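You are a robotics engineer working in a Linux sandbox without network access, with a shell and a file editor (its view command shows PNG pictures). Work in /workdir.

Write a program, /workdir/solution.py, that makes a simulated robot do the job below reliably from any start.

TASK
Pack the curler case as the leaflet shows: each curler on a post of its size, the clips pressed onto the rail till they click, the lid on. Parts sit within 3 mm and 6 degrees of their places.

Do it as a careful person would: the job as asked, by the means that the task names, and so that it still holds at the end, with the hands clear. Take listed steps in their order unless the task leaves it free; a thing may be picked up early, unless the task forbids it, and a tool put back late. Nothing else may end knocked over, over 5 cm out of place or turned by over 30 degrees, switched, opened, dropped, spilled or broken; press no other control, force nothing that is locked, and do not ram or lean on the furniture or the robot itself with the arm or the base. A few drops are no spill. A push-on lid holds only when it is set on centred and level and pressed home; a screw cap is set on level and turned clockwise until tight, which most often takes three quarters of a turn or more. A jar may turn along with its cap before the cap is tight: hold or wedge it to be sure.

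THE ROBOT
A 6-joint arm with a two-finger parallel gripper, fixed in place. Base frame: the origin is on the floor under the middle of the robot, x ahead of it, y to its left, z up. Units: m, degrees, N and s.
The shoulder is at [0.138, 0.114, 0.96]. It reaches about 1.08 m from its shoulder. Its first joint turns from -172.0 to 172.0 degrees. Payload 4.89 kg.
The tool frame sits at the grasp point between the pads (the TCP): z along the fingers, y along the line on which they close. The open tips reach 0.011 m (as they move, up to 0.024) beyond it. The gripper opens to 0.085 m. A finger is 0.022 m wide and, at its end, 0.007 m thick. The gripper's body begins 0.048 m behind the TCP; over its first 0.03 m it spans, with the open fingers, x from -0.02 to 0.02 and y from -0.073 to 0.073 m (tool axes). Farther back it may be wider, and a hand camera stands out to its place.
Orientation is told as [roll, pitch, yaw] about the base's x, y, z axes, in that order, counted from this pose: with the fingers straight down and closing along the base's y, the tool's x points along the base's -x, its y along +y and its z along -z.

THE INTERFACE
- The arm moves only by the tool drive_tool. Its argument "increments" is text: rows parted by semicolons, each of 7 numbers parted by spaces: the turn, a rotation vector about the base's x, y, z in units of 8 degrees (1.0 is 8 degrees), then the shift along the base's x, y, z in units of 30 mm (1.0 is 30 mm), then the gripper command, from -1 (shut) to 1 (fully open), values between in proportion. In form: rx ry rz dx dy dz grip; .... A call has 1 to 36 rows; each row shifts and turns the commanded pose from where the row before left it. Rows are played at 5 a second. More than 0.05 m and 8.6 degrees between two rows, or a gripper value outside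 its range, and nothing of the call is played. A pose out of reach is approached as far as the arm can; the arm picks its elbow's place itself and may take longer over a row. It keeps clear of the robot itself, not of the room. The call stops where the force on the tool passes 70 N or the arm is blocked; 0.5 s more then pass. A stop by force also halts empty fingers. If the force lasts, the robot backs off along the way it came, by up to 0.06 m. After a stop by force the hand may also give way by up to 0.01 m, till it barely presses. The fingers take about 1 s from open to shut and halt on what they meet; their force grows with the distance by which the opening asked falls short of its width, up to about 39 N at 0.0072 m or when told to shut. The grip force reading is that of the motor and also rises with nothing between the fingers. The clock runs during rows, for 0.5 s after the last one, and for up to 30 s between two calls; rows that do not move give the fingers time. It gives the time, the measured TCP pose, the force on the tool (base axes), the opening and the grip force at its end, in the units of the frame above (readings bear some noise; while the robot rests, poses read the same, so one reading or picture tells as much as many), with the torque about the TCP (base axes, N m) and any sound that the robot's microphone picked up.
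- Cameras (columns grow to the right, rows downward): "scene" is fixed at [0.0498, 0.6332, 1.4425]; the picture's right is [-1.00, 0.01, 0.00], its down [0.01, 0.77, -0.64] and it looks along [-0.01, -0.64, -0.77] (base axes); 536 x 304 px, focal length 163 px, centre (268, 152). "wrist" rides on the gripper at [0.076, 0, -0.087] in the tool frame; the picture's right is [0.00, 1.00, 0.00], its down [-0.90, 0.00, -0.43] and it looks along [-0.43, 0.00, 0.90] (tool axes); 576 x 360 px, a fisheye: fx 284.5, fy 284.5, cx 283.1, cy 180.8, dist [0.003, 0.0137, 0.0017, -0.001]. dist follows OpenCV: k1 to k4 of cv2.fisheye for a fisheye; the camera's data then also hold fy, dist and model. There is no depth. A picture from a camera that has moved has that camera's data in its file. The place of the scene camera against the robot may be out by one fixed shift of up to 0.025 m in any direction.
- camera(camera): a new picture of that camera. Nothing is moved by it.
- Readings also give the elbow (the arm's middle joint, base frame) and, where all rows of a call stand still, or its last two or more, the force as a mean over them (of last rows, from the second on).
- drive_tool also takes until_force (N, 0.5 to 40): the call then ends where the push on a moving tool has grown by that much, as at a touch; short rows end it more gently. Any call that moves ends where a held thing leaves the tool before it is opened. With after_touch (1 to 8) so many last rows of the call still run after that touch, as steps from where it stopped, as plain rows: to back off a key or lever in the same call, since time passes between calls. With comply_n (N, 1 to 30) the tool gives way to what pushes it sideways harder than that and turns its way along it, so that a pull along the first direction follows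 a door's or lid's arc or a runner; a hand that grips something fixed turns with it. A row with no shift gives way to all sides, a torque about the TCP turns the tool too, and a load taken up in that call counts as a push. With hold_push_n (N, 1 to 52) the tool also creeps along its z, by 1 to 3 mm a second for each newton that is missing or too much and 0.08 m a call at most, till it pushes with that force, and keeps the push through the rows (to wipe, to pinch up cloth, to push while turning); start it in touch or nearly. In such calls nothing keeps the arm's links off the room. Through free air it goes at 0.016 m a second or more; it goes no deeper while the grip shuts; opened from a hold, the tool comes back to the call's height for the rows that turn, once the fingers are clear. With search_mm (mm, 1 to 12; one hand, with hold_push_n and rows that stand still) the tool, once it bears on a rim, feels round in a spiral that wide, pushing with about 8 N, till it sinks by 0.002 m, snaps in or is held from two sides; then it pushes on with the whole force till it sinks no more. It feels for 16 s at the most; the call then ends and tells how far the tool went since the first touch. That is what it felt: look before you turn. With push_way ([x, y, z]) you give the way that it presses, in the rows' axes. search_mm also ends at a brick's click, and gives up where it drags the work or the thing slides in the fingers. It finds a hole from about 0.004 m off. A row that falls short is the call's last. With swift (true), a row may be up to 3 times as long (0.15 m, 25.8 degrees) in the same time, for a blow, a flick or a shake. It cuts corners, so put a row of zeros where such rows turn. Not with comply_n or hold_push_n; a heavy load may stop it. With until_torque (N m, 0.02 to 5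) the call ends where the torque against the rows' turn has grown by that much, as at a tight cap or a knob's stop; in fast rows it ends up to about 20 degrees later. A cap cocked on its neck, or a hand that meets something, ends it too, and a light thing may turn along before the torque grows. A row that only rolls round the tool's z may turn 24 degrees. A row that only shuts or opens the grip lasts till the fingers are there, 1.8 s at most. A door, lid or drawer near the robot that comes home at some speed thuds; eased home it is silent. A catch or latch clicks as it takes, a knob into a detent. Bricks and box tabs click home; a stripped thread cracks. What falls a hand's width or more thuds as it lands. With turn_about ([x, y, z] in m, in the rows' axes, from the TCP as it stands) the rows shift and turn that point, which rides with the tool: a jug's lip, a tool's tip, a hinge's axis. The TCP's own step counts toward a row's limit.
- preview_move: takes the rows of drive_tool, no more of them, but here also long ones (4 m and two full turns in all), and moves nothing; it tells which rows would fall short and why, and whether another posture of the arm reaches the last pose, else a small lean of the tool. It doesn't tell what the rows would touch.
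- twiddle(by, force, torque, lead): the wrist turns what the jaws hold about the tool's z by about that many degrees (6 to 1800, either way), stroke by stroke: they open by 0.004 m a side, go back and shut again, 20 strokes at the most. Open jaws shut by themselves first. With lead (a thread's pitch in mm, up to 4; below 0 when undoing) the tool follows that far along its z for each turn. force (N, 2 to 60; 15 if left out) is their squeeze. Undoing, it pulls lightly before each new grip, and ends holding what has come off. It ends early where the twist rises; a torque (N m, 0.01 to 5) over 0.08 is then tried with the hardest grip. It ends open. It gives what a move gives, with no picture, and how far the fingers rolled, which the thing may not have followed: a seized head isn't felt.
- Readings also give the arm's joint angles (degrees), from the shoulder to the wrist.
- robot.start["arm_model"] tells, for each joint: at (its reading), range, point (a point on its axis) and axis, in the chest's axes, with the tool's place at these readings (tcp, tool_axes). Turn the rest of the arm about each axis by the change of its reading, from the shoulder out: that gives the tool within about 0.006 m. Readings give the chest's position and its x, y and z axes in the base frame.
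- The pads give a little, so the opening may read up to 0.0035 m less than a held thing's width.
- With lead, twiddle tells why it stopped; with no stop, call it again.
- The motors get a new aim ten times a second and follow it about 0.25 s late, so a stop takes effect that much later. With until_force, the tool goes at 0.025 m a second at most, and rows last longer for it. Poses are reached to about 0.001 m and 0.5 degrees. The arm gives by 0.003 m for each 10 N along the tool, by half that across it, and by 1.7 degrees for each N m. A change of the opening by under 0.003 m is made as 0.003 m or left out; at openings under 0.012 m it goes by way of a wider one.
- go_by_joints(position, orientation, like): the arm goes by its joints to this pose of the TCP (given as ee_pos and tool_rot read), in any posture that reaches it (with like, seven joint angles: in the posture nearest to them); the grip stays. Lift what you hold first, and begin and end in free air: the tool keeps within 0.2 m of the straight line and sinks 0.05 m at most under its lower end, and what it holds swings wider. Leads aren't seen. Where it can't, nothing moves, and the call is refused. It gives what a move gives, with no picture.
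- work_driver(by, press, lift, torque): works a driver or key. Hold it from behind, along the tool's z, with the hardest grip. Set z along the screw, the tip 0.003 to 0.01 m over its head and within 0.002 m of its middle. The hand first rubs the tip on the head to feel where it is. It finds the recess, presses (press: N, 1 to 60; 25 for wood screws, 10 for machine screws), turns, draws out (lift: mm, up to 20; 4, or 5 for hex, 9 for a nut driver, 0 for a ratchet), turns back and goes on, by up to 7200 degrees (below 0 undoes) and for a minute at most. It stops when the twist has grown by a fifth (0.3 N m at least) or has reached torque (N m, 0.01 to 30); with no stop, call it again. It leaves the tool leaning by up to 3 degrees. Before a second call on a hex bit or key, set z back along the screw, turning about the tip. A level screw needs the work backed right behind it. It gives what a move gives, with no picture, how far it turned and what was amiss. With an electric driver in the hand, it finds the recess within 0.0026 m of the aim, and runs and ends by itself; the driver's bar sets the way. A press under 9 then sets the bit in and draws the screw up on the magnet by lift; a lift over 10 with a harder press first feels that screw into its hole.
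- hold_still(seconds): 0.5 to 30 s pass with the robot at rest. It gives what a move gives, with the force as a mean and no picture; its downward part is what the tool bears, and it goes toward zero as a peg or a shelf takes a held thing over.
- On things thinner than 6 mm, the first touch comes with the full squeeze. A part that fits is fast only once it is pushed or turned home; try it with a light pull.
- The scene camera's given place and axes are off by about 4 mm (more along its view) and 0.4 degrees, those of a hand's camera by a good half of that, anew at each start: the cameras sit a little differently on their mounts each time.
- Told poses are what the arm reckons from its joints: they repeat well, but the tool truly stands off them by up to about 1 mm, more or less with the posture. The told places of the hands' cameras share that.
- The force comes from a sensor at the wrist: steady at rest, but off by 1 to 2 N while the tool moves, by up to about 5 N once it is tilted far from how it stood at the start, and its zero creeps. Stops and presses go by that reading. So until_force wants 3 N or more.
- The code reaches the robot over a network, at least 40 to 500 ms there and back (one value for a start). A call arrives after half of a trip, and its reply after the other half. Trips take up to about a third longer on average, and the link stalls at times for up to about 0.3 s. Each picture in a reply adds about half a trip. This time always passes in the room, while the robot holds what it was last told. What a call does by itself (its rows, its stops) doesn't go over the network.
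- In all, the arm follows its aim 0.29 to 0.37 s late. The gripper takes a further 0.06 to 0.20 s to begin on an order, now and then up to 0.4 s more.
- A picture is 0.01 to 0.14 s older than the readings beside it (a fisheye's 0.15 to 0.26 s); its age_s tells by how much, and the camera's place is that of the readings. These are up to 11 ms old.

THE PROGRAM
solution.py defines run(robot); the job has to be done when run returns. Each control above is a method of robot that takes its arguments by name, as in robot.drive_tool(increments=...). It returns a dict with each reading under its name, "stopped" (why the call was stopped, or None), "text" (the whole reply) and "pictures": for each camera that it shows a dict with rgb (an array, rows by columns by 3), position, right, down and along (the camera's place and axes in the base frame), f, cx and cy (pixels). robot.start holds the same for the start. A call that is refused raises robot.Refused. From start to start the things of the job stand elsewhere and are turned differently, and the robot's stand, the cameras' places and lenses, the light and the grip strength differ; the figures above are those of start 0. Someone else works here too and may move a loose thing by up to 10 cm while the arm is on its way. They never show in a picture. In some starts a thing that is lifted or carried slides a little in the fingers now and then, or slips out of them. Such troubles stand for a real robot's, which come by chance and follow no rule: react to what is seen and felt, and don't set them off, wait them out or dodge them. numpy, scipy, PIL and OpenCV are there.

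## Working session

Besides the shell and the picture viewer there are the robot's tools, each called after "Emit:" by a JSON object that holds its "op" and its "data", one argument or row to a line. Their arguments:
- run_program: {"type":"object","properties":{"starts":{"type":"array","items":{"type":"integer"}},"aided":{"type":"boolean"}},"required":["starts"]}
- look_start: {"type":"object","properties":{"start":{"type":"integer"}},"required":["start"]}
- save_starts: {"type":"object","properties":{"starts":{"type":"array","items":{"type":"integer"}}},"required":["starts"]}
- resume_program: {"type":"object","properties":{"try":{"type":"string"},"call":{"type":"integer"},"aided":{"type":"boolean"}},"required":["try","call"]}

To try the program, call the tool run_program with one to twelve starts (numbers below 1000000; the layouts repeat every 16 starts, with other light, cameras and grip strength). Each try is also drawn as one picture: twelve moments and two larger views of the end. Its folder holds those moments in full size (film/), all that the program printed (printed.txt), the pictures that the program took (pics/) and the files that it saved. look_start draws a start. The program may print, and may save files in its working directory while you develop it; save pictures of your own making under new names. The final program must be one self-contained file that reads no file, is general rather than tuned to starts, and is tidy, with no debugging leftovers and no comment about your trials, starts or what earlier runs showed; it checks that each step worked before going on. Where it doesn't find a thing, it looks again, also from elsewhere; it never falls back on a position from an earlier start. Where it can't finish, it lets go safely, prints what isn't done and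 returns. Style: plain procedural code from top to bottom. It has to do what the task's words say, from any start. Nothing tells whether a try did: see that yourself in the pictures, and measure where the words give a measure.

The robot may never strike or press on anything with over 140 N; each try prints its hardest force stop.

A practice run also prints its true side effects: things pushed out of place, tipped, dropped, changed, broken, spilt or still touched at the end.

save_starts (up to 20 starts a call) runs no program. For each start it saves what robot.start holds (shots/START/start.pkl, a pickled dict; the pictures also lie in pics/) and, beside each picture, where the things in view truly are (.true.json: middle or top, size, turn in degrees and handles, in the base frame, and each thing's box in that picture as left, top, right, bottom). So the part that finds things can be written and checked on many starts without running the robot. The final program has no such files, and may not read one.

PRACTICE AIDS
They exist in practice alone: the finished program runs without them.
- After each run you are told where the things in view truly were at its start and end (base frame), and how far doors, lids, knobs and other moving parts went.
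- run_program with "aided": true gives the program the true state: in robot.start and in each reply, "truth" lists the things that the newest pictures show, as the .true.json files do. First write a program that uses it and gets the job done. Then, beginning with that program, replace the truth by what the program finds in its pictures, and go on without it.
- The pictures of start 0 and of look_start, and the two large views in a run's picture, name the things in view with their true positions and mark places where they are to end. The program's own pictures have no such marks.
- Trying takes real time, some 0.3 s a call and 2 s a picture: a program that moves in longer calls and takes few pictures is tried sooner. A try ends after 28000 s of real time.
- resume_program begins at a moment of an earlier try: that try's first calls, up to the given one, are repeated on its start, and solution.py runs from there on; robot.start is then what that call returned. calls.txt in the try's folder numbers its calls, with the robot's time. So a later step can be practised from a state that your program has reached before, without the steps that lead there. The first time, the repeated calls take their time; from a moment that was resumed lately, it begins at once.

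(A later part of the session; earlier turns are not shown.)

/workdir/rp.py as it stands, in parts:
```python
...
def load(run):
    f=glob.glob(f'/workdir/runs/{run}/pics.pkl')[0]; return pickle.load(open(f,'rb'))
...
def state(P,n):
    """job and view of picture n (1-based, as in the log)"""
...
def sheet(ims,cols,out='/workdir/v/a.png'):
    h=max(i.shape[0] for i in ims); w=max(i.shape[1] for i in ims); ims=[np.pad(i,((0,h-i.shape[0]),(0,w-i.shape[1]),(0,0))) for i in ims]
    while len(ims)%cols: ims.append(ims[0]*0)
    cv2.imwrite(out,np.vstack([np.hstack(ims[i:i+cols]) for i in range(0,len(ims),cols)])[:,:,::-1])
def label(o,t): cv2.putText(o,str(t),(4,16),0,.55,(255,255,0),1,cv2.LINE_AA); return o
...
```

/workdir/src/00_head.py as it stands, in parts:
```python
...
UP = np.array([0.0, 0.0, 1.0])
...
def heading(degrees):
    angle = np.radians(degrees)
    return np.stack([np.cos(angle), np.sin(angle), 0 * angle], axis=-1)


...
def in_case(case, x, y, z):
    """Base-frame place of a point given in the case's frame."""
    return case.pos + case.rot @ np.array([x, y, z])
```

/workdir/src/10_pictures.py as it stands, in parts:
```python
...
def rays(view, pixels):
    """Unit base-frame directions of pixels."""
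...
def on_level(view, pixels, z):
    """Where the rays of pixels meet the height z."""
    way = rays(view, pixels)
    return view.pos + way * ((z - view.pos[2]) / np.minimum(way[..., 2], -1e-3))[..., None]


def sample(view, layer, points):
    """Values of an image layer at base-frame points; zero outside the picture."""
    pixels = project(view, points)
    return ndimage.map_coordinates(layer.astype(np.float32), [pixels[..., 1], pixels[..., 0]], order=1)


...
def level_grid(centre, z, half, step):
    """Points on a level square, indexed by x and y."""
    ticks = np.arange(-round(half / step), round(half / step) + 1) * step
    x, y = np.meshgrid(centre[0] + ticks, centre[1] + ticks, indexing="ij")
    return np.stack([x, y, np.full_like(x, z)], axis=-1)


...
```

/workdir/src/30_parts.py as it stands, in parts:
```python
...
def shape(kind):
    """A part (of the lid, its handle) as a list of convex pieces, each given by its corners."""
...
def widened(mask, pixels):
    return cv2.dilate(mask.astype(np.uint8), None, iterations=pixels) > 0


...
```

Emit:
{"op": "run_program", "data": {
  "starts": [16,19,21,25]
}}

```text
start 16: the program ran to its end; ended at 1635 s after 910 calls; force stops 0; side effects: hc clip on the floor; picture: runs/016_start16/film.png
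truly, at the start (base frame, m): curler case middle [0.553, 0.257, 0.781], turned -46.0 degrees; large curler middle [0.674, -0.111, 0.77], turned 102.0 degrees; large curler middle [0.625, 0.416, 0.77], turned 153.0 degrees; large curler middle [0.921, 0.17, 0.77], turned 102.0 degrees; large curler middle [0.737, 0.343, 0.77], turned -113.0 degrees; medium curler middle [0.534, 0.027, 0.77], turned 127.0 degrees; medium curler middle [0.805, 0.133, 0.77], turned 136.0 degrees; medium curler middle [0.729, 0.171, 0.77], turned -163.0 degrees; medium curler middle [0.82, 0.224, 0.77], turned 35.0 degrees; small curler middle [0.895, -0.046, 0.77], turned 146.0 degrees; small curler middle [0.679, 0.1, 0.77], turned 63.0 degrees; small curler middle [0.784, 0.025, 0.77], turned 81.0 degrees; small curler middle [0.602, 0.006, 0.77], turned 71.0 degrees; curler case lid middle [0.345, 0.522, 0.791], turned 147.0 degrees; curler clip middle [0.31, 0.302, 0.748], turned -19.0 degrees; curler clip middle [0.207, 0.386, 0.748], turned -61.0 degrees
truly, at the end (base frame, m): curler case middle [0.554, 0.257, 0.781], turned -46.0 degrees; large curler middle [0.536, 0.372, 0.812], turned 145.0 degrees; large curler middle [0.669, 0.233, 0.812], turned 137.0 degrees; large curler middle [0.623, 0.28, 0.812], turned 71.0 degrees; large curler middle [0.58, 0.326, 0.812], turned -114.0 degrees; medium curler middle [0.496, 0.335, 0.812], turned 172.0 degrees; medium curler middle [0.63, 0.196, 0.812], turned -171.0 degrees; medium curler middle [0.585, 0.242, 0.812], turned 167.0 degrees; medium curler middle [0.541, 0.288, 0.812], turned 49.0 degrees; small curler middle [0.552, 0.21, 0.812], turned -155.0 degrees; small curler middle [0.597, 0.164, 0.812], turned -133.0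 degrees; small curler middle [0.508, 0.257, 0.812], turned 110.0 degrees; small curler middle [0.464, 0.303, 0.812], turned 115.0 degrees; curler case lid middle [0.345, 0.522, 0.791], turned 147.0 degrees; curler clip middle [0.54, 0.16, 0.801], turned 134.0 degrees; curler clip middle [0.512, 0.189, 0.801], turned 134.0 degrees
Not finished: no clip was found within reach. Not in place: 1 x clip, 1 x lid.

start 19: the program ran to its end; ended at 2368 s after 1178 calls; force stops 0; side effects: hc clip on the floor; picture: runs/016_start19/film.png
truly, at the start (base frame, m): curler case middle [0.58, 0.4, 0.781], turned -90.0 degrees; large curler middle [0.415, 0.095, 0.77], turned 90.0 degrees; large curler middle [0.682, 0.616, 0.77], turned 118.0 degrees; large curler middle [0.482, 0.032, 0.77], turned -127.0 degrees; large curler middle [0.653, 0.101, 0.77], turned -128.0 degrees; medium curler middle [0.589, 0.206, 0.77], turned 68.0 degrees; medium curler middle [0.763, 0.105, 0.77], turned 31.0 degrees; medium curler middle [0.519, 0.103, 0.77], turned 149.0 degrees; medium curler middle [0.514, 0.222, 0.77], turned 163.0 degrees; small curler middle [0.764, 0.043, 0.77], turned -83.0 degrees; small curler middle [0.48, -0.06, 0.77], turned -98.0 degrees; small curler middle [0.579, 0.088, 0.77], turned -131.0 degrees; small curler middle [0.67, 0.184, 0.77], turned -101.0 degrees; curler case lid middle [0.667, 0.793, 0.791], turned 9.0 degrees; curler clip middle [0.469, 0.712, 0.748], turned -67.0 degrees; curler clip middle [0.477, 0.923, 0.748], turned -82.0 degrees
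truly, at the end (base frame, m): curler case middle [0.581, 0.4, 0.781], turned -90.0 degrees; large curler middle [0.648, 0.496, 0.812], turned 120.0 degrees; large curler middle [0.647, 0.304, 0.812], turned 118.0 degrees; large curler middle [0.647, 0.368, 0.812], turned -96.0 degrees; large curler middle [0.647, 0.432, 0.812], turned -68.0 degrees; medium curler middle [0.593, 0.432, 0.812], turned 82.0 degrees; medium curler middle [0.593, 0.304, 0.812], turned 19.0 degrees; medium curler middle [0.593, 0.496, 0.812], turned 179.0 degrees; medium curler middle [0.593, 0.368, 0.812], turned -160.0 degrees; small curler middle [0.547, 0.304, 0.812], turned -53.0 degrees; small curler middle [0.547, 0.496, 0.812], turned -38.0 degrees; small curler middle [0.547, 0.432, 0.812], turned -101.0 degrees; small curler middle [0.547, 0.368, 0.812], turned 5.0 degrees; curler case lid middle [0.667, 0.793, 0.791], turned 9.0 degrees; curler clip middle [0.503, 0.3, 0.801], turned 90.0 degrees; curler clip middle [0.503, 0.42, 0.801], turned 89.0 degrees
Not finished: no clip was found within reach. Not in place: 1 x clip, 1 x lid.

start 21: the program ran to its end; ended at 1637 s after 871 calls; force stops 2, the hardest at 105 N; side effects: none; picture: runs/016_start21/film.png
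truly, at the start (base frame, m): curler case middle [0.591, 0.073, 0.781], turned 90.0 degrees; large curler middle [0.701, -0.232, 0.77], turned 82.0 degrees; large curler middle [0.708, -0.165, 0.77], turned 63.0 degrees; large curler middle [0.466, -0.177, 0.77], turned 138.0 degrees; large curler middle [0.623, -0.188, 0.77], turned 13.0 degrees; medium curler middle [0.386, -0.124, 0.77], turned 84.0 degrees; medium curler middle [0.502, -0.304, 0.77], turned 52.0 degrees; medium curler middle [0.812, -0.292, 0.77], turned -69.0 degrees; medium curler middle [0.496, -0.388, 0.77], turned 51.0 degrees; small curler middle [0.35, -0.229, 0.77], turned -155.0 degrees; small curler middle [0.537, -0.202, 0.77], turned -101.0 degrees; small curler middle [0.64, -0.375, 0.77], turned 75.0 degrees; small curler middle [0.578, -0.289, 0.77], turned -24.0 degrees; curler case lid middle [0.582, 0.439, 0.791], turned 7.0 degrees; curler clip middle [0.494, 0.282, 0.748], turned 96.0 degrees; curler clip middle [0.393, 0.236, 0.748], turned -25.0 degrees
truly, at the end (base frame, m): curler case middle [0.587, 0.076, 0.781], turned 89.0 degrees; large curler middle [0.521, 0.045, 0.812], turned 111.0 degrees; large curler middle [0.519, -0.019, 0.812], turned 46.0 degrees; large curler middle [0.523, 0.173, 0.812], turned -175.0 degrees; large curler middle [0.522, 0.109, 0.812], turned 57.0 degrees; medium curler middle [0.576, 0.108, 0.812], turned 83.0 degrees; medium curler middle [0.574, -0.02, 0.812], turned -174.0 degrees; medium curler middle [0.574, 0.044, 0.812], turned -58.0 degrees; medium curler middle [0.577, 0.172, 0.812], turned 126.0 degrees; small curler middle [0.623, 0.171, 0.812], turned -96.0 degrees; small curler middle [0.622, 0.107, 0.812], turned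 -68.0 degrees; small curler middle [0.62, -0.02, 0.812], turned 135.0 degrees; small curler middle [0.621, 0.043, 0.812], turned 16.0 degrees; curler case lid middle [0.587, 0.076, 0.825], turned -91.0 degrees; curler clip middle [0.666, 0.095, 0.801], turned 89.0 degrees; curler clip middle [0.664, 0.015, 0.801], turned 89.0 degrees
The case is packed and its lid is on.

start 25: the program ran to its end; ended at 1176 s after 693 calls; force stops 0; side effects: none; picture: runs/016_start25/film.png
truly, at the start (base frame, m): curler case middle [0.73, 0.05, 0.781], turned -90.0 degrees; large curler middle [0.7, -0.154, 0.77], turned 65.0 degrees; large curler middle [0.905, 0.06, 0.77], turned 86.0 degrees; large curler middle [0.965, -0.359, 0.77], turned -49.0 degrees; large curler middle [0.56, -0.258, 0.77], turned -136.0 degrees; medium curler middle [0.568, -0.062, 0.77], turned 131.0 degrees; medium curler middle [0.649, -0.367, 0.77], turned 171.0 degrees; medium curler middle [0.544, -0.126, 0.77], turned 125.0 degrees; medium curler middle [0.633, -0.151, 0.77], turned -30.0 degrees; small curler middle [0.791, -0.327, 0.77], turned 122.0 degrees; small curler middle [0.555, -0.002, 0.77], turned 54.0 degrees; small curler middle [0.676, -0.232, 0.77], turned -18.0 degrees; small curler middle [0.861, -0.265, 0.77], turned -126.0 degrees; curler case lid middle [0.809, 0.387, 0.791], turned -86.0 degrees; curler clip middle [0.661, 0.354, 0.748], turned 18.0 degrees; curler clip middle [0.655, 0.417, 0.748], turned -151.0 degrees
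truly, at the end (base frame, m): curler case middle [0.73, 0.05, 0.781], turned -90.0 degrees; large curler middle [0.796, 0.082, 0.812], turned 95.0 degrees; large curler middle [0.797, -0.046, 0.812], turned 71.0 degrees; large curler middle [0.797, 0.018, 0.812], turned 40.0 degrees; large curler middle [0.796, 0.146, 0.812], turned -106.0 degrees; medium curler middle [0.742, 0.017, 0.812], turned 153.0 degrees; medium curler middle [0.743, -0.046, 0.812], turned -159.0 degrees; medium curler middle [0.742, 0.081, 0.812], turned -174.0 degrees; medium curler middle [0.742, 0.145, 0.812], turned 0.0 degrees; small curler middle [0.697, -0.046, 0.812], turned 50.0 degrees; small curler middle [0.697, 0.081, 0.812], turned 70.0 degrees; small curler middle [0.696, 0.145, 0.812], turned 12.0 degrees; small curler middle [0.696, 0.018, 0.812], turned -113.0 degrees; curler case lid middle [0.73, 0.049, 0.825], turned -90.0 degrees; curler clip middle [0.652, 0.11, 0.801], turned 90.0 degrees; curler clip middle [0.652, 0.03, 0.801], turned 90.0 degrees
The case is packed and its lid is on.
```

```bash
cd /workdir && python3 odd.py 016 30 | grep -v "the held thing left" | cut -c1-190
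```

```text
== 016_start16 Not finished: no clip was found within reach. Not in place:  [1634.9 p175] END calls 735 cpu 110
   [258.6 p30] NOTE DROP ON PURPOSE medium [109.122 39.68 180.308]
   [263.1 p30] ARRIVE False [ 72.997 -36.271 2.902] 4.7 [0.584 0.242 0.916] [6.8, 23.9, 0.0, 94.8, 118.9, 90.2, -17.5]
   [263.1 p30] LOST medium 0.0 [0.657 0.206 0.919] True
   [439.4 p46] down small True [-0.043 0.113 36.5 ] [0.5, 0.5, 0.3] 0.0264
   [465.2 p48] NOTE DROP ON PURPOSE small [100.492 -28.405 174.718]
   [469.8 p48] ARRIVE False [ 51.849 -45.803 -3.997] 5.6 [0.551 0.21 0.918] [3.3, 16.5, 0.0, 106.2, 123.0, 90.1, 129.8]
   [469.8 p48] LOST small 0.0 [0.603 0.165 0.914] True
   [706.4 p65] NOTE DROP ON PURPOSE clip [-62.442 -80.202 145.8 ]
   [711.0 p65] ARRIVE False [ 24.434 -28.735 21.703] 2.2 [0.428 0.274 0.864] [15.2, 6.1, 0.0, 124.5, 130.6, 90.0, 59.0]
   [711.0 p65] LOST clip 0.0 [0.452 0.245 0.885] True
   [734.7 p72] STRAY fit clip [456.135 245.11 798.261] [ 0.088 -0.079 -0.993] [(784, 73, 906), (470, 138, 729), (796, 128, 1116)]
   [761.2 p73] down at [ 0.344 -0.214 -4.612] [-0.3, 0.9, 1.0]
   [964.3 p86] NOTE DROP ON PURPOSE clip [ 23.093 -81.636 145.8 ]
   [965.9 p86] HEARD ['heard: thud']
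   [967.7 p86] HEARD ['heard: thud, thud, thud']
   [968.9 p86] ARRIVE False [-27.792 24.227 22.1 ] 6.5 [0.539 0.16 0.863] [6.3, 9.3, 0.0, 120.9, 130.4, 90.3, -121.2]
   [968.9 p86] LOST clip 0.0 [0.511 0.184 0.885] True
   [998.5 p93] ARRIVE True [-398.287 481.971 32.951] 80.8 [ 0.617 -0.136 0.995] [45.7, -17.3, 0.0, 121.7, 105.6, 91.6, -34.2]
   [1000.9 p93] ARRIVE True [-136.165 244.619 -3.971] 49.9 [0.355 0.101 1.032] [45.7, -17.3, 0.0, 121.7, 105.6, 91.6, -34.2]
   [1628.3 p174] NOTE Traceback (most recent call last):
== 016_start19 Not finished: no clip was found within reach. Not in place:  [2367.7 p264] END calls 914 cpu 232
   [180.2 p23] NOTE not taken
   [239.7 p28] down medium True [ 0.127 -0.003 37.003] [0.1, 0.1, -0.9] 0.0337
   [304.5 p33] NOTE DROP ON PURPOSE medium [ 68.999 -6.921 170.847]
   [309.8 p33] ARRIVE False [-20.558 -36.817 -6.5 ] 15.0 [0.594 0.368 0.918] [20.2, 22.1, 0.0, 98.7, 120.6, 90.2, 65.4]
   [309.8 p33] LOST medium 0.0 [0.574 0.331 0.912] True
   [336.0 p40] STRAY fit medium [574.496 331.037 812.013] [ 0.009 0.001 -1. ] [(1168, 21, 1726), (1665, 65, 2330), (2056, 31, 2337)]
   [425.9 p46] HEARD ['heard: thud']
   [427.2 p46] ARRIVE False [ 58.172 -67.427 3.386] 10.4 [0.589 0.304 0.918] [12.0, 20.6, 0.0, 104.8, 139.3, 95.9, 21.8]
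   [427.2 p46] LOST medium 0.0 [0.648 0.237 0.921] True
   [614.1 p61] NOTE DROP ON PURPOSE small [ 93.603 7.09 180.915]
   [619.0 p61] ARRIVE False [ 40.551 -61.35 2.798] 5.1 [0.547 0.368 0.918] [17.4, 21.4, 0.0, 98.0, 119.1, 89.9, 22.6]
   [628.5 p61] ARRIVE False [ 0.557 0.231 11.798] 0.1 [0.582 0.155 0.807] [2.3, 22.9, 0.0, 115.1, 138.1, 89.9, -57.7]
   [700.8 p68] down small True [ 0.104 -0.07 37.207] [0.0, -0.6, 0.1] 0.026
   [856.0 p76] NOTE DROP ON PURPOSE clip [-16.172 -84.761 133.8 ]
   [857.7 p76] HEARD ['heard: thud']
   [861.0 p76] ARRIVE False [-6.883 76.585 9.3 ] 14.6 [0.504 0.34 0.863] [30.8, 24.1, 0.0, 102.5, 126.6, 89.9, 106.3]
   [861.0 p76] LOST clip 0.0 [0.497 0.417 0.873] True
   [1033.3 p102] STRAY fit clip [931.509 483.81 830.691] [-0.69 -0.156 0.706] [(187, 174, 361), (149, 246, 454), (194, 202, 401)]
   [1161.3 p117] STRAY fit clip [930.925 484.469 830.708] [-0.677 -0.173 0.716] [(176, 169, 345), (150, 225, 450), (188, 212, 402)]
   [1466.8 p152] STRAY fit clip [929.599 483.203 831.228] [-0.676 -0.142 0.723] [(184, 184, 368), (150, 226, 454), (189, 203, 398)]
   [1737.5 p187] STRAY fit clip [930.316 484.046 831.023] [-0.679 -0.163 0.716] [(183, 178, 361), (152, 230, 454), (191, 207, 400)]
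   [1826.5 p196] STRAY fit clip [935.802 484.6 826.295] [ 0.685 0.161 -0.711] [(185, 190, 375), (130, 248, 451), (181, 215, 400)]
   [1916.3 p206] NOTE DROP ON PURPOSE clip [ 20.02 -78. 145.8 ]
   [1921.3 p206] ARRIVE False [-0.166 0.275 21.8 ] 0.2 [0.504 0.38 0.864] [27.3, 21.0, 0.0, 104.8, 125.5, 90.0, -62.6]
   [1921.3 p206] LOST clip 0.0 [0.504 0.38 0.885] True
   [1938.3 p208] TIPS clip [-0.199 0.095 -0.307] True
   [2185.4 p240] STRAY fit clip [931.356 484.017 830.478] [-0.686 -0.149 0.713] [(181, 164, 345), (146, 235, 452), (192, 193, 390)]
   [2360.1 p263] NOTE Traceback (most recent call last):
== 016_start21 The case is packed and its lid is on. [1636.2 p135] END calls 736 cpu 63
   [ 77.6 p12] down large True [0.376 0.115 5.603] [0.1, -0.8, 2.1] 0.0399
   [185.5 p21] down large True [-0.102 0.011 37.298] [0.8, 0.3, -0.2] 0.0396
   [275.8 p28] ca case moved -2.5 -2.1 0.0
   [284.1 p29] NOTE not taken
   [300.4 p30] NOTE DROP ON PURPOSE medium [-108.012 28.252 180.308]
   [305.7 p30] ARRIVE False [-16.361 -76.194 2.702] 10.1 [0.577 0.039 0.919] [-19.9, 7.8, 0.0, 115.8, 123.3, 89.7, -24.9]
   [305.7 p30] LOST medium 0.0 [ 0.56 -0.037 0.922] True
   [309.2 p32] ca case moved 2.6 1.9 -0.0
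   [363.3 p38] STOP stopped in row 14: the force on the tool passed its limit at 105 N (the readings are from after the stop); the commanded pose is now the measured one [0.
   [365.1 p38] ARRIVE False [-61.16 52.46 74.95] 5.5 [ 1.005 -0.262 0.826] [-25.2, 52.9, 0.0, 57.6, 133.1, 77.4, -23.2]
   [365.1 p38] take medium move lean -30 skew 0 w 0.06 cost 8.13 False [1010.907 -262.045 757.936] [-0.033 -0.999 0. ]
   [365.1 p38] NOTE not taken
   [367.8 p38] ARRIVE True [ 1.994 -0.855 -4.33 ] 1.1 [ 0.912 -0.262 0.922] [-27.4, 53.7, 0.0, 48.7, 116.1, 84.0, -25.9]
   [377.7 p39] ARRIVE False [-12.619 -11.425 59.45 ] 7.5 [ 1.006 -0.262 0.826] [-29.2, 63.0, 0.0, 43.7, 134.1, 70.1, 152.4]
   [377.7 p39] take medium move lean 30 skew 0 w 0.06 cost 9.31 False [1011.266 -261.954 757.936] [-0.032 -0.999 0. ]
   [377.7 p39] NOTE not taken
   [386.4 p40] STOP stopped in row 6: the force on the tool passed its limit at 98 N (the readings are from after the stop); the commanded pose is now the measured one [0.99
   [387.7 p40] ARRIVE False [-14.108 12.939 56.939] 7.4 [ 1.008 -0.255 0.828] [-16.5, 68.8, 0.0, 31.4, 124.7, 114.5, 39.7]
   [387.7 p40] take medium move lean -40 skew 24 w 0.034 cost 11.20 False [1012.034 -264.162 757.936] [-0.009 -1. 0. ]
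   [387.7 p40] NOTE not taken
   [441.9 p43] ARRIVE False [-0.256 -0.162 13.114] 0.3 [ 0.871 -0.196 0.79 ] [-8.5, 66.0, 0.0, 60.8, 141.7, 149.0, -107.1]
   [545.5 p53] NOTE case doubted False
   [552.2 p55] NOTE case doubted True
   [586.5 p57] NOTE DROP ON PURPOSE small [-73.252 -28.235 177.321]
   [588.3 p57] HEARD ['heard: thud']
   [591.8 p57] ARRIVE False [ -6.266 -41.553 -0.3 ] 3.6 [0.625 0.041 0.919] [-13.9, 15.2, 0.0, 107.1, 122.3, 90.0, 4.5]
   [591.8 p57] LOST small 0.0 [ 0.619 -0.001 0.918] True
   [623.8 p65] STRAY fit small [619.071 -2.474 809.217] [-0.007 0.047 0.999] [(979, 14, 1374), (1118, 159, 2282), (1211, 25, 1401)]
   [650.9 p66] down at [ 0.16 0.332 -4.221] [0.1, -0.3, 0.1]
   [658.4 p67] ca case moved -3.2 2.1 -1.5
   ... 44
== 016_start25 The case is packed and its lid is on. [1175.8 p104] END calls 589 cpu 33
   [169.1 p21] HEARD ['heard: thud']
   [170.3 p21] ARRIVE False [ 47.629 -107.79 3.608] 8.6 [0.794 0.021 0.916] [-13.4, 40.0, 0.0, 72.7, 124.2, 98.9, 37.0]
   [170.3 p21] LOST large 0.0 [ 0.842 -0.087 0.92 ] True
   [342.2 p36] NOTE DROP ON PURPOSE medium [ 63.554 -57.496 149.186]
   [346.8 p36] ARRIVE False [-69.592 -31.421 -28.1 ] 6.2 [0.742 0.018 0.917] [-14.0, 23.8, 0.0, 100.1, 124.2, 89.9, 22.0]
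   [346.8 p36] LOST medium 0.0 [ 0.673 -0.014 0.888] True
   [372.4 p43] STRAY fit medium [671.946 -13.275 810.26 ] [ 0.036 -0.008 0.999] [(1610, 5, 1620), (1983, 31, 2198), (2127, 31, 2177)]
   [548.1 p58] NOTE DROP ON PURPOSE small [108.608 -13.233 180.915]
   [552.7 p58] ARRIVE False [ 21.149 -77.059 2.6 ] 7.0 [0.696 0.017 0.918] [-17.0, 27.4, 0.0, 89.0, 116.2, 89.7, -25.3]
   [552.7 p58] LOST small 0.0 [ 0.717 -0.06 0.92 ] True
   [770.2 p74] NOTE DROP ON PURPOSE clip [ 29.146 -83.156 133.8 ]
   [774.8 p74] ARRIVE False [-5.29 31.42 9.6 ] 7.5 [ 0.652 -0.012 0.863] [-11.2, 22.2, 0.0, 105.2, 127.4, 90.1, 71.0]
   [774.8 p74] LOST clip 0.0 [0.647 0.02 0.873] True
   [941.0 p88] NOTE DROP ON PURPOSE clip [ 19.703 -78. 145.8 ]
   [945.7 p88] ARRIVE False [-0.358 0.497 21.799] 0.1 [0.652 0.029 0.863] [-10.2, 21.8, 0.0, 103.7, 125.6, 90.0, 79.5]
   [945.7 p88] LOST clip 0.0 [0.652 0.03 0.885] True
   [962.4 p90] TIPS clip [-0.106 0.203 0.337] True
```

```bash
cd /workdir && python3 odd.py 016_start21 60 | tail -16 | cut -c1-200; grep -A12 "p32\]" runs/016_start21/log.txt | cut -c1-330 | head -12; grep "p4[1-5]\]" runs/016_start21/log.txt | cut -c1-200; grep "p93\]" runs/016_start16/log.txt | cut -c1-400; python3 rp.py 016_start21 3 28 35 36 37 38 39 40 41 53
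```

```text
   [650.9 p66] down at [ 0.16 0.332 -4.221] [0.1, -0.3, 0.1]
   [658.4 p67] ca case moved -3.2 2.1 -1.5
   [721.6 p73] down small True [ 0.16 0.057 37.714] [0.3, 0.5, 0.3] 0.026
   [771.4 p76] NOTE not taken
   [787.8 p78] NOTE not taken
   [820.6 p80] down clip True [-0.514 -0.187 15.5 ] [-0.2, 0.3, 0.6] 0.0156
   [837.1 p81] case None
   [916.8 p85] NOTE DROP ON PURPOSE clip [ -3.608 -29.722 169.8 ]
   [921.9 p85] ARRIVE False [-47.741 57.183 46.3 ] 22.5 [0.665 0.013 0.865] [-6.8, 16.1, 0.0, 107.3, 123.5, 89.6, 61.8]
   [921.9 p85] LOST clip 0.0 [0.617 0.07 0.911] True
   [951.6 p93] STRAY fit clip [604.123 68.574 789.713] [0.838 0.535 0.106] [(763, 18, 1075), (0, 0, 1093), (879, 27, 946)]
   [985.2 p94] down at [-0.218 0.613 -6.066] [-0.3, 1.2, 1.3]
   [1236.2 p108] NOTE DROP ON PURPOSE clip [ 40.993 -62.501 169.8 ]
   [1241.1 p108] ARRIVE False [-14.744 -19.076 46.299] 7.6 [0.666 0.134 0.865] [-1.8, 21.1, 0.0, 100.2, 121.3, 90.1, -83.4]
   [1241.1 p108] LOST clip 0.0 [0.652 0.115 0.911] True
   [1267.0 p115] STRAY fit clip [632.364 129.57 798.501] [ 0.03 -0.017 -0.999] [(674, 17, 820), (585, 4, 1534), (581, 128, 1001)]
[309.2 p32] case (array([590.875,  72.816, 740.936]), np.float64(90.0946040382857))
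[309.2 p32] search medium [] None 11
[313.3 p33] search medium [] None 10
[318.5 p34] search medium [array([ 1.015, -0.26 ,  0.758])] None 9
[330.0 p36] take medium pack lean 0 skew 0 w 0.034 cost 1.34 True [ 812.939 -293.507  770.936] [0. 0. 1.] 
[338.1 p36] grasped 0.0332 40.2 [-0.039 -0.393 -0.843]
[343.8 p36] ARRIVE True [ 0.334 -1.186 -1.302] 0.4 [0.579 0.041 0.917] [-10.6, 10.8, 0.0, 113.1, 123.5, 89.9, 4.4] time_s: 343.8 | ee_pos: [0.5793, 0.0396, 0.9161] | tool_rot: [0.1, 0.4, -15.0] | ft_force: [0.2, 0.2, 0.5] | mean force: [0.48, 0.03, 0.29] | torque: [-0.03, 0.
[343.8 p37] edges 88 85 -0.2711497500462941
[350.0 p37] down medium False [-0.066  0.514 -1.602] [0.0, 0.5, 0.0] 0.0332
[358.8 p38] case (array([590.956,  72.898, 740.936]), np.float64(90.02681126342956))
[363.3 p38] STOP stopped in row 14: the force on the tool passed its limit at 105 N (the readings are from after the stop); the commanded pose is now the measured one [0.9453, -0.212, 0.8978] [-1.2, -1.8, 2.7]
[365.1 p38] ARRIVE False [-61.16  52.46  74.95] 5.5 [ 1.005 -0.262  0.826] [-25.2, 52.9, 0.0, 57.6, 133.1, 77.4, -23.2] time_s: 365.1 | ee_pos: [0.9441, -0.2094, 0.9006] | tool_rot: [2.1, -25.7, 0.1] | ft_force: [-9.4, 3.7, 8.3] | mean force: [-9.29, 3.21, 7.82] | torque: [0.45, 
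[399.0 p42] take medium move lean -30 skew 0 w 0.06 cost 11.27 True [1011.995 -263.845  757.936] [-0.018 -1.     0.   ] 
[407.1 p42] grasped 0.0597 39.4 [-0.545  0.742 -0.05 ]
[407.1 p42] set down [ 0.906 -0.207  0.   ] 300 -30 cost 2.31
[417.5 p42] down at [ 0.233 -0.249  0.08 ] [1.0, -0.4, 1.7]
[426.1 p43] take medium tip lean -30 skew 0 w 0.034 cost 2.10 True [ 907.184 -207.41   757.936] [-0.865 -0.501 -0.   ] 
[433.6 p43] grasped 0.032 39.5 [0.44  0.045 0.279]
[433.6 p43] set down [ 0.871 -0.207  0.   ] 90 60 cost 2.02
[441.9 p43] ARRIVE False [-0.256 -0.162 13.114] 0.3 [ 0.871 -0.196  0.79 ] [-8.5, 66.0, 0.0, 60.8, 141.7, 149.0, -107.1] time_s: 441.9 | ee_pos: [0.8707, -0.1958, 0.8033] | tool_rot: [-0.3, 60.1, 90.0
[443.6 p43] search medium [array([ 0.871, -0.207,  0.771])] None 11
[449.4 p44] search medium [array([ 0.873, -0.21 ,  0.771])] None 11
[995.1 p93] search clip [] None 7
[998.5 p93] ARRIVE True [-398.287  481.971   32.951] 80.8 [ 0.617 -0.136  0.995] [45.7, -17.3, 0.0, 121.7, 105.6, 91.6, -34.2] time_s: 998.5 | ee_pos: [0.2189, 0.3455, 1.0278] | tool_rot: [-1.9, -0.1, 79.9] | ft_force: [0.1, 0.4, 0.6] | mean force: [0.17, 0.48, 0.64] | torque: [-0.03, 0
[998.5 p93] search clip [] None 6
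[1000.9 p93] ARRIVE True [-136.165  244.619   -3.971] 49.9 [0.355 0.101 1.032] [45.7, -17.3, 0.0, 121.7, 105.6, 91.6, -34.2] time_s: 1000.9 | ee_pos: [0.2189, 0.3455, 1.0278] | tool_rot: [-1.9, -0.1, 79.9] | ft_force: [0.0, 0.6, 0.5] | mean force: [0.12, 0.48, 0.6] | torque: [-0.07, 0
[1000.9 p93] search clip [] None 5
```

View /workdir/v/a.png

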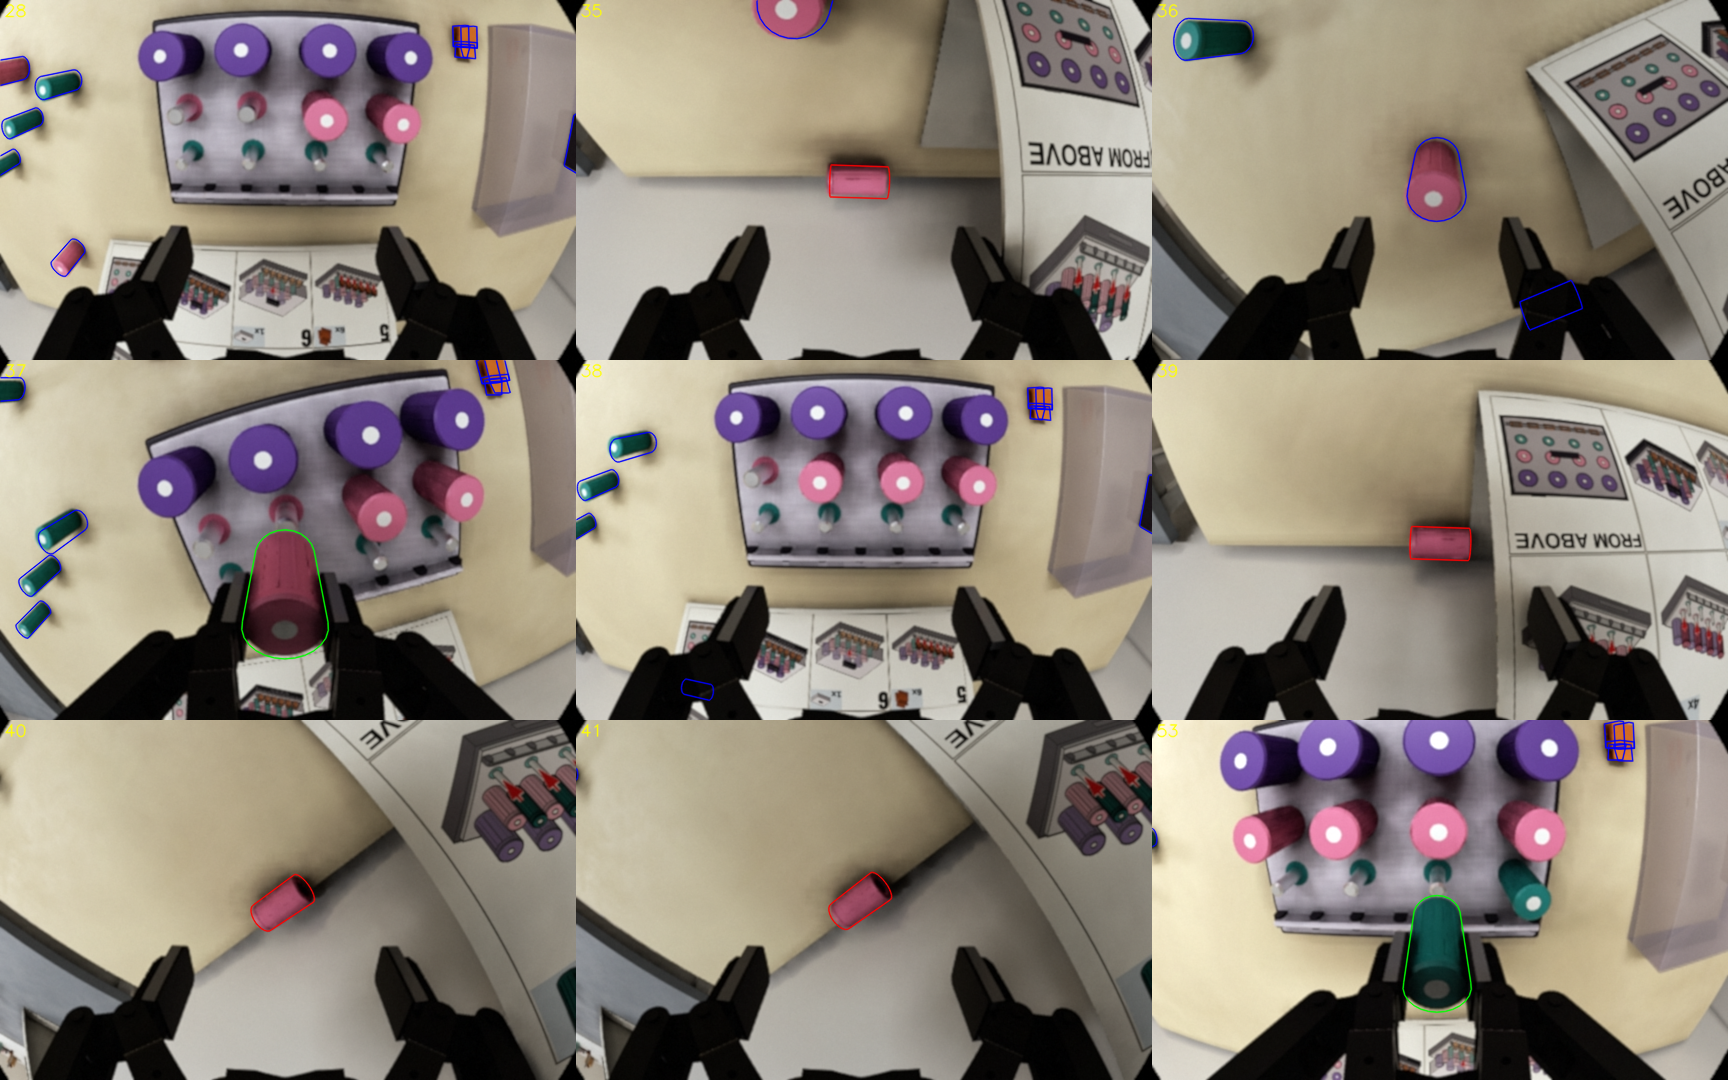

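```bash
cd /workdir && cat > t27.py <<'EOF'
exec(open('/workdir/rp.py').read().split("if __name__")[0])
runs={0:'016_start16',3:'016_start19',5:'016_start21',11:'011_start11'}
for s in (1,2,4,6,7,8,9,10,12,13,14,15): runs[s]=f'014_start{s}'
ims=[]
for s in sorted(runs):
    P=load(runs[s]); job0,_=state(P,14)
    grid=level_grid(np.array([0.62,job0.case.pos[1],0]),job0.table,0.7,0.005)[30:-30]
    seen=np.zeros(grid.shape[:2]); other=seen.copy(); best=seen.copy(); col=np.zeros(grid.shape)
    for n in range(1,14):
        if P[n-1]['held']: continue
        job,v=state(P,n)
        hue,sat,val=cv2.split(cv2.cvtColor(v.image,cv2.COLOR_RGB2HSV))
        t=(hue>30)&(hue<60)&(sat>.16)&(sat<.5)&(val>.4)&~v.blind
        t=ndimage.binary_opening(t,iterations=2)
        seen+=sample(v,t,grid)>.5; other+=sample(v,~t&~v.blind,grid)>.5
    o=np.dstack([np.minimum(other,4)*50*(seen==0),np.minimum(seen,3)*70,0*seen]).astype(np.uint8)
    def px(p): return (int((p[1]-grid[0,0,1])/.005),int((p[0]-grid[0,0,0])/.005))
    for q in job0.parts: cv2.circle(o,px(q.pos),3,(255,255,255),-1)
    cv2.circle(o,px(job0.arm.shoulder),5,(0,255,255),-1)
    cv2.polylines(o,[np.array([px(in_case(job0.case,a*.136,b*.106,0)) for a,b in((1,1),(1,-1),(-1,-1),(-1,1))])],True,(255,255,255))
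    ims.append(label(cv2.resize(o[::-1,::-1].copy(),None,fx=1.4,fy=1.4),s))
sheet(ims,4)
EOF
python3 t27.py
```

```text
(no output)
```

View /workdir/v/a.png

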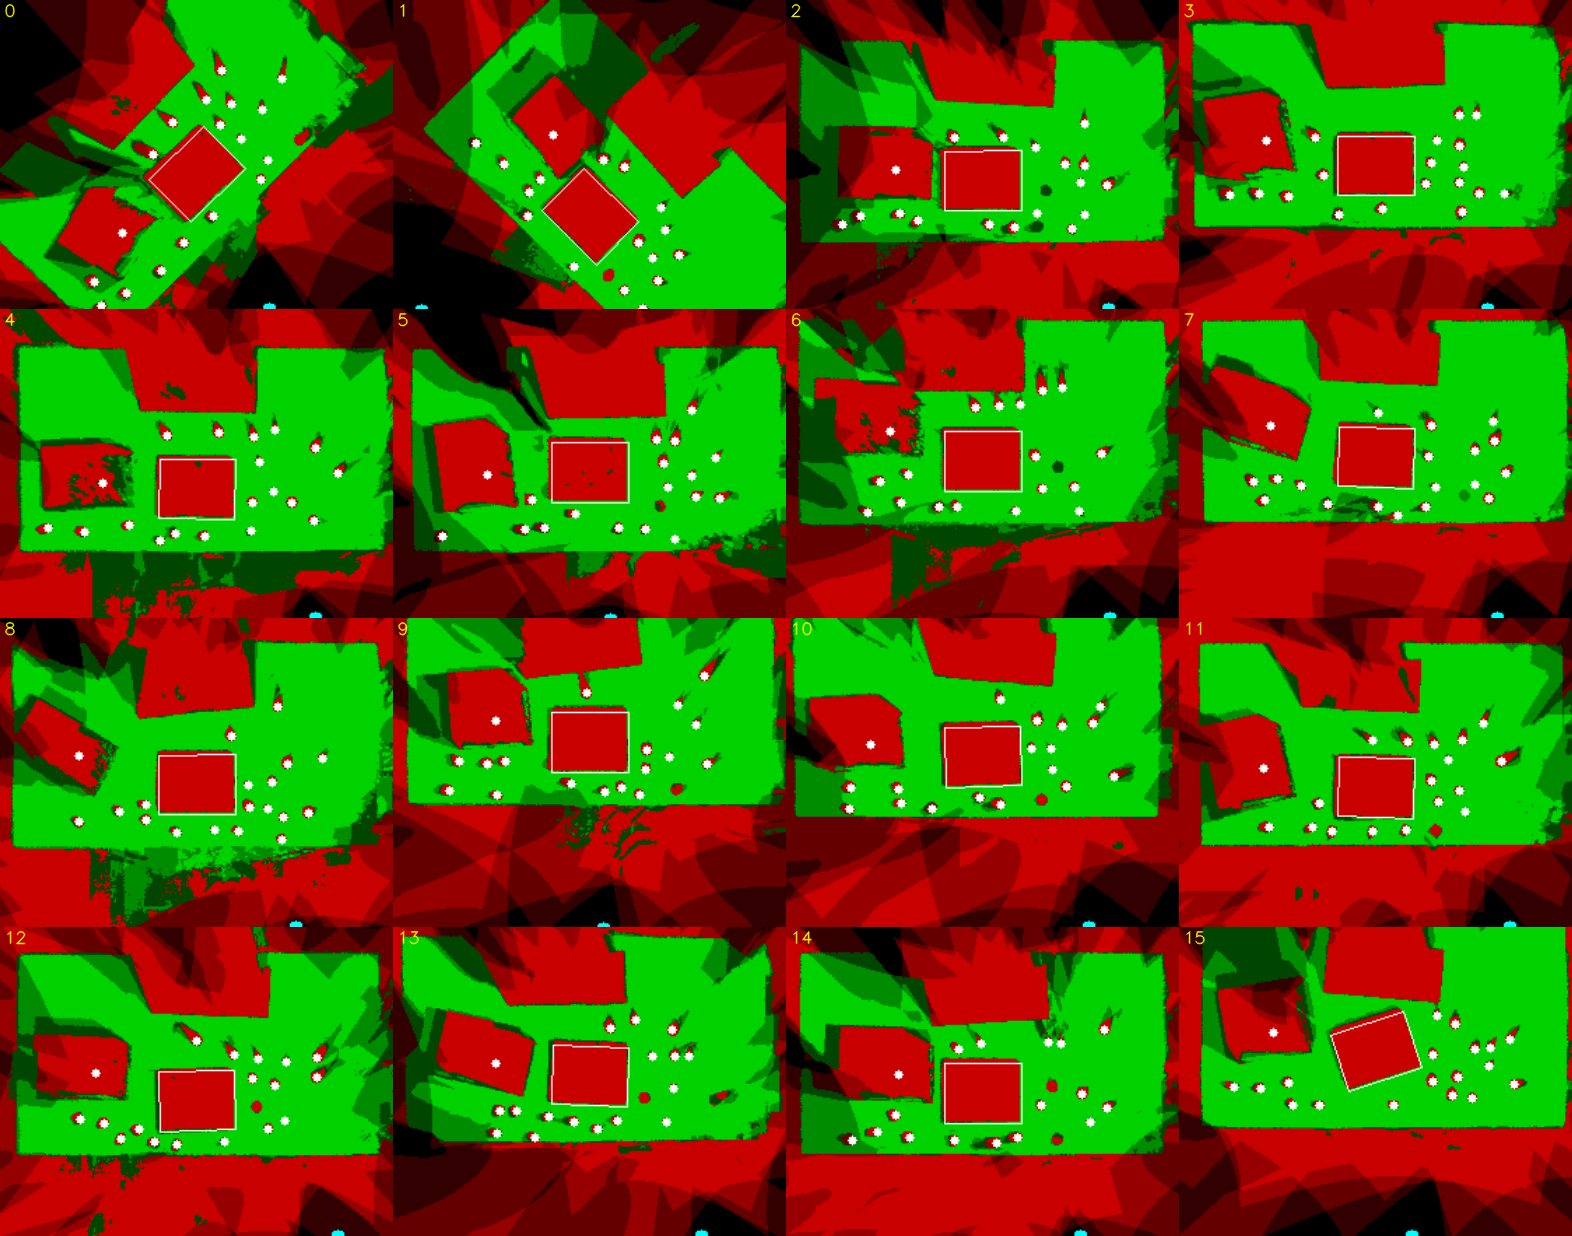

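```bash
cd /workdir && cat > t28.py <<'EOF'
exec(open('/workdir/rp.py').read().split("if __name__")[0])
P=load('016_start21'); ims=[]
for n in map(int,sys.argv[1:]):
    job,v=state(P,n); ims.append(label(v.rgb.copy(),n))
sheet(ims,3)
EOF
python3 t28.py 2 4 33 34 60 61
```

```text
(no output)
```

View /workdir/v/a.png

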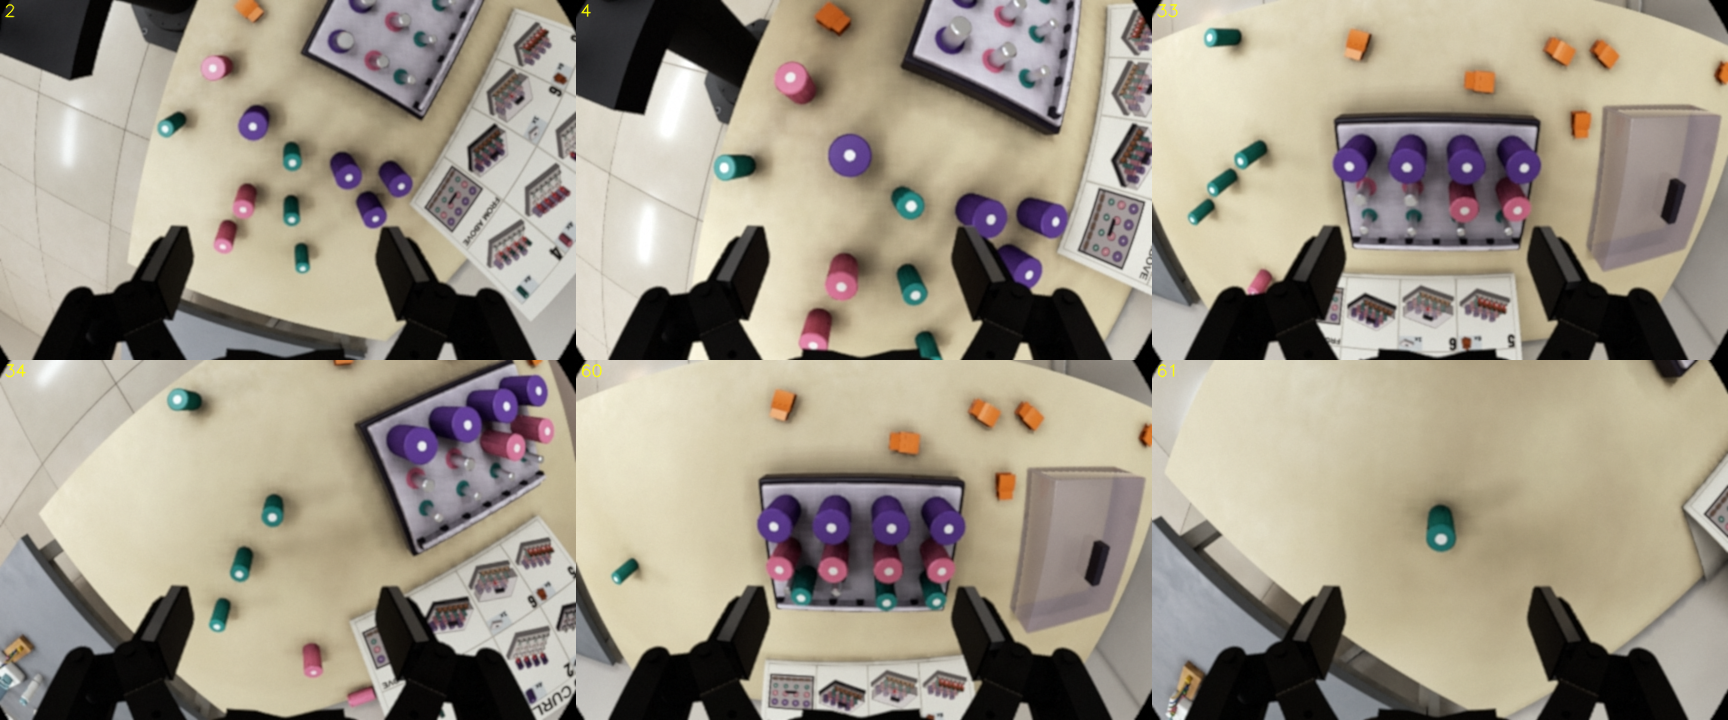

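```bash
cd /workdir && cat > t28.py <<'EOF'
exec(open('/workdir/rp.py').read().split("if __name__")[0])
from scipy.optimize import minimize
P=load('016_start21'); V={n:state(P,n)[1] for n in (2,34,35,39,60,33,38,40)}
def tri(obs):
    A=0;b=0
    for n,px in obs:
        d=rays(V[n],px); M=np.eye(3)-np.outer(d,d); A=A+M; b=b+M@V[n].pos
    return np.linalg.solve(A,b)
c=tri([(2,(411,203)),(34,(350,260)),(39,(328,31))]); print('corner',c)
def plane(yaw,al,dz,u,w):
    return c+UP*dz+u[...,None]*heading(yaw+90)+w[...,None]*(np.cos(np.radians(al))*heading(yaw)+np.sin(np.radians(al))*UP)
u,w=np.meshgrid(np.arange(.01,.3,.003),np.arange(.01,.17,.003))
def cost(v):
    p=plane(v[0],v[1],v[2]/1000,u,w); L=[(sample(x,cv2.GaussianBlur(x.image.mean(2),(0,0),1.5),p),sample(x,~widened(x.blind,6),p)>.99) for x in V.values()]
    s=0
    for i in range(len(L)):
        for j in range(i):
            m=L[i][1]&L[j][1]
            if m.sum()>300: s-=np.corrcoef(L[i][0][m],L[j][0][m])[0,1]*m.sum()
    return s
best=min(((cost((y,a,0)),y,a) for y in(-4,-2,0,2,4) for a in range(20,60,5))); r=minimize(cost,(best[1]+.1,best[2],.5),method='Nelder-Mead',options=dict(maxfev=120)); print(best,r.x,r.fun)
u,w=np.meshgrid(np.arange(-.05,.5,.0015),np.arange(-.03,.4,.0015)); p=plane(r.x[0],r.x[1],r.x[2]/1000,u,w); ims=[]
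for n in (2,34,35,39,60,40):
    x=V[n]; o=np.dstack([sample(x,x.rgb[...,k],p) for k in range(3)]).astype(np.uint8)
    o[np.abs((w+.0007)%.1)<.0015]=(255,0,0); o[np.abs((u+.0007)%.1)<.0015]=(255,0,0); ims.append(label(o[::-1,::-1].copy(),n))
sheet(ims,3)
EOF
python3 t28.py
```

```text
corner [ 0.872 -0.22   0.642]
(np.float64(-6886.40446310407), 4, 20) [ 4.923 12.988  0.541] -8503.706014268995
```

View /workdir/v/a.png

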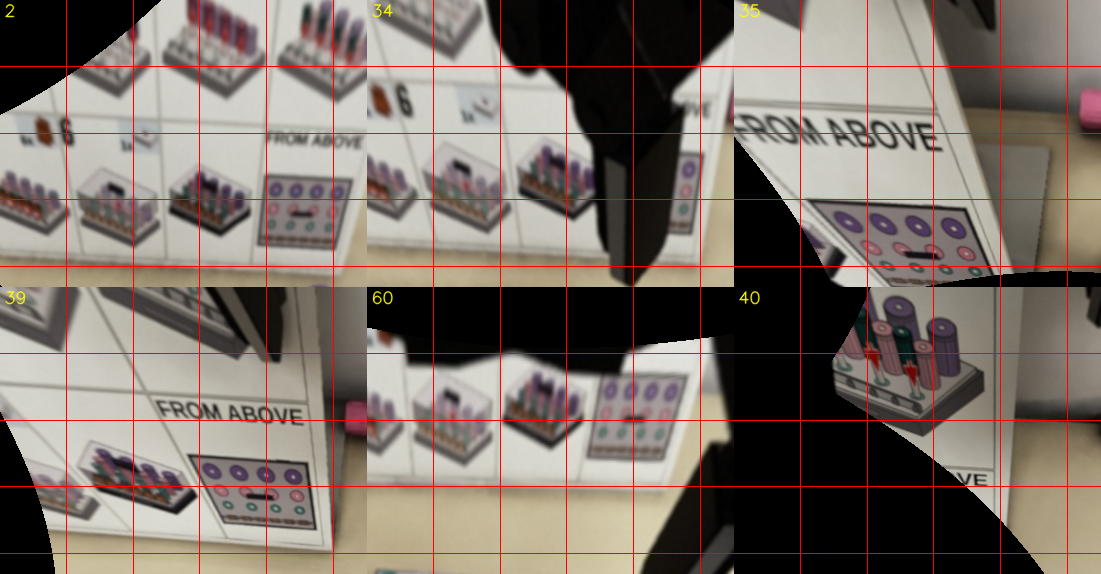

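```bash
cd /workdir && cat > t29.py <<'EOF'
exec(open('/workdir/rp.py').read().split("if __name__")[0])
P=load('016_start21')
for n,px in [(2,(411,203)),(4,(482,252)),(34,(350,260)),(36,(373,69)),(38,(112,242)),(39,(328,31)),(60,(191,299)),(61,(532,150)),(28,(108,241))]:
    job,v=state(P,n); print(n,on_level(v,px,job.table),v.pos)
EOF
python3 t29.py; python3 - <<'EOF'
s=open('/workdir/t28.py').read()
s=s.replace("c=tri([(2,(411,203)),(34,(350,260)),(39,(328,31))])","c=on_level(V[34],(350,260),.741)").replace("(2,34,35,39,60,33,38,40)","(2,34,35,36,33,38,4,28)").replace("(2,34,35,39,60,40)","(2,34,35,36,4,38)")
open('/workdir/t28.py','w').write(s)
EOF
python3 t28.py
```

```text
2 [ 0.787 -0.199  0.741] [ 0.464 -0.072  1.172]
4 [ 0.79  -0.2    0.741] [ 0.475 -0.174  1.064]
34 [ 0.785 -0.199  0.741] [ 0.434 -0.137  1.122]
36 [ 0.783 -0.202  0.741] [ 0.745 -0.252  0.944]
38 [ 0.787 -0.201  0.741] [0.529 0.071 1.055]
39 [ 0.859 -0.229  0.741] [ 0.817 -0.262  0.983]
60 [ 0.863 -0.117  0.741] [0.409 0.071 1.121]
61 [ 0.868 -0.116  0.741] [ 0.563 -0.305  1.028]
28 [ 0.792 -0.211  0.741] [0.529 0.073 1.054]
corner [ 0.785 -0.199  0.741]
(np.float64(-36025.10054472054), 4, 20) [19.31  27.478 -1.293] -45321.277035716754
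```

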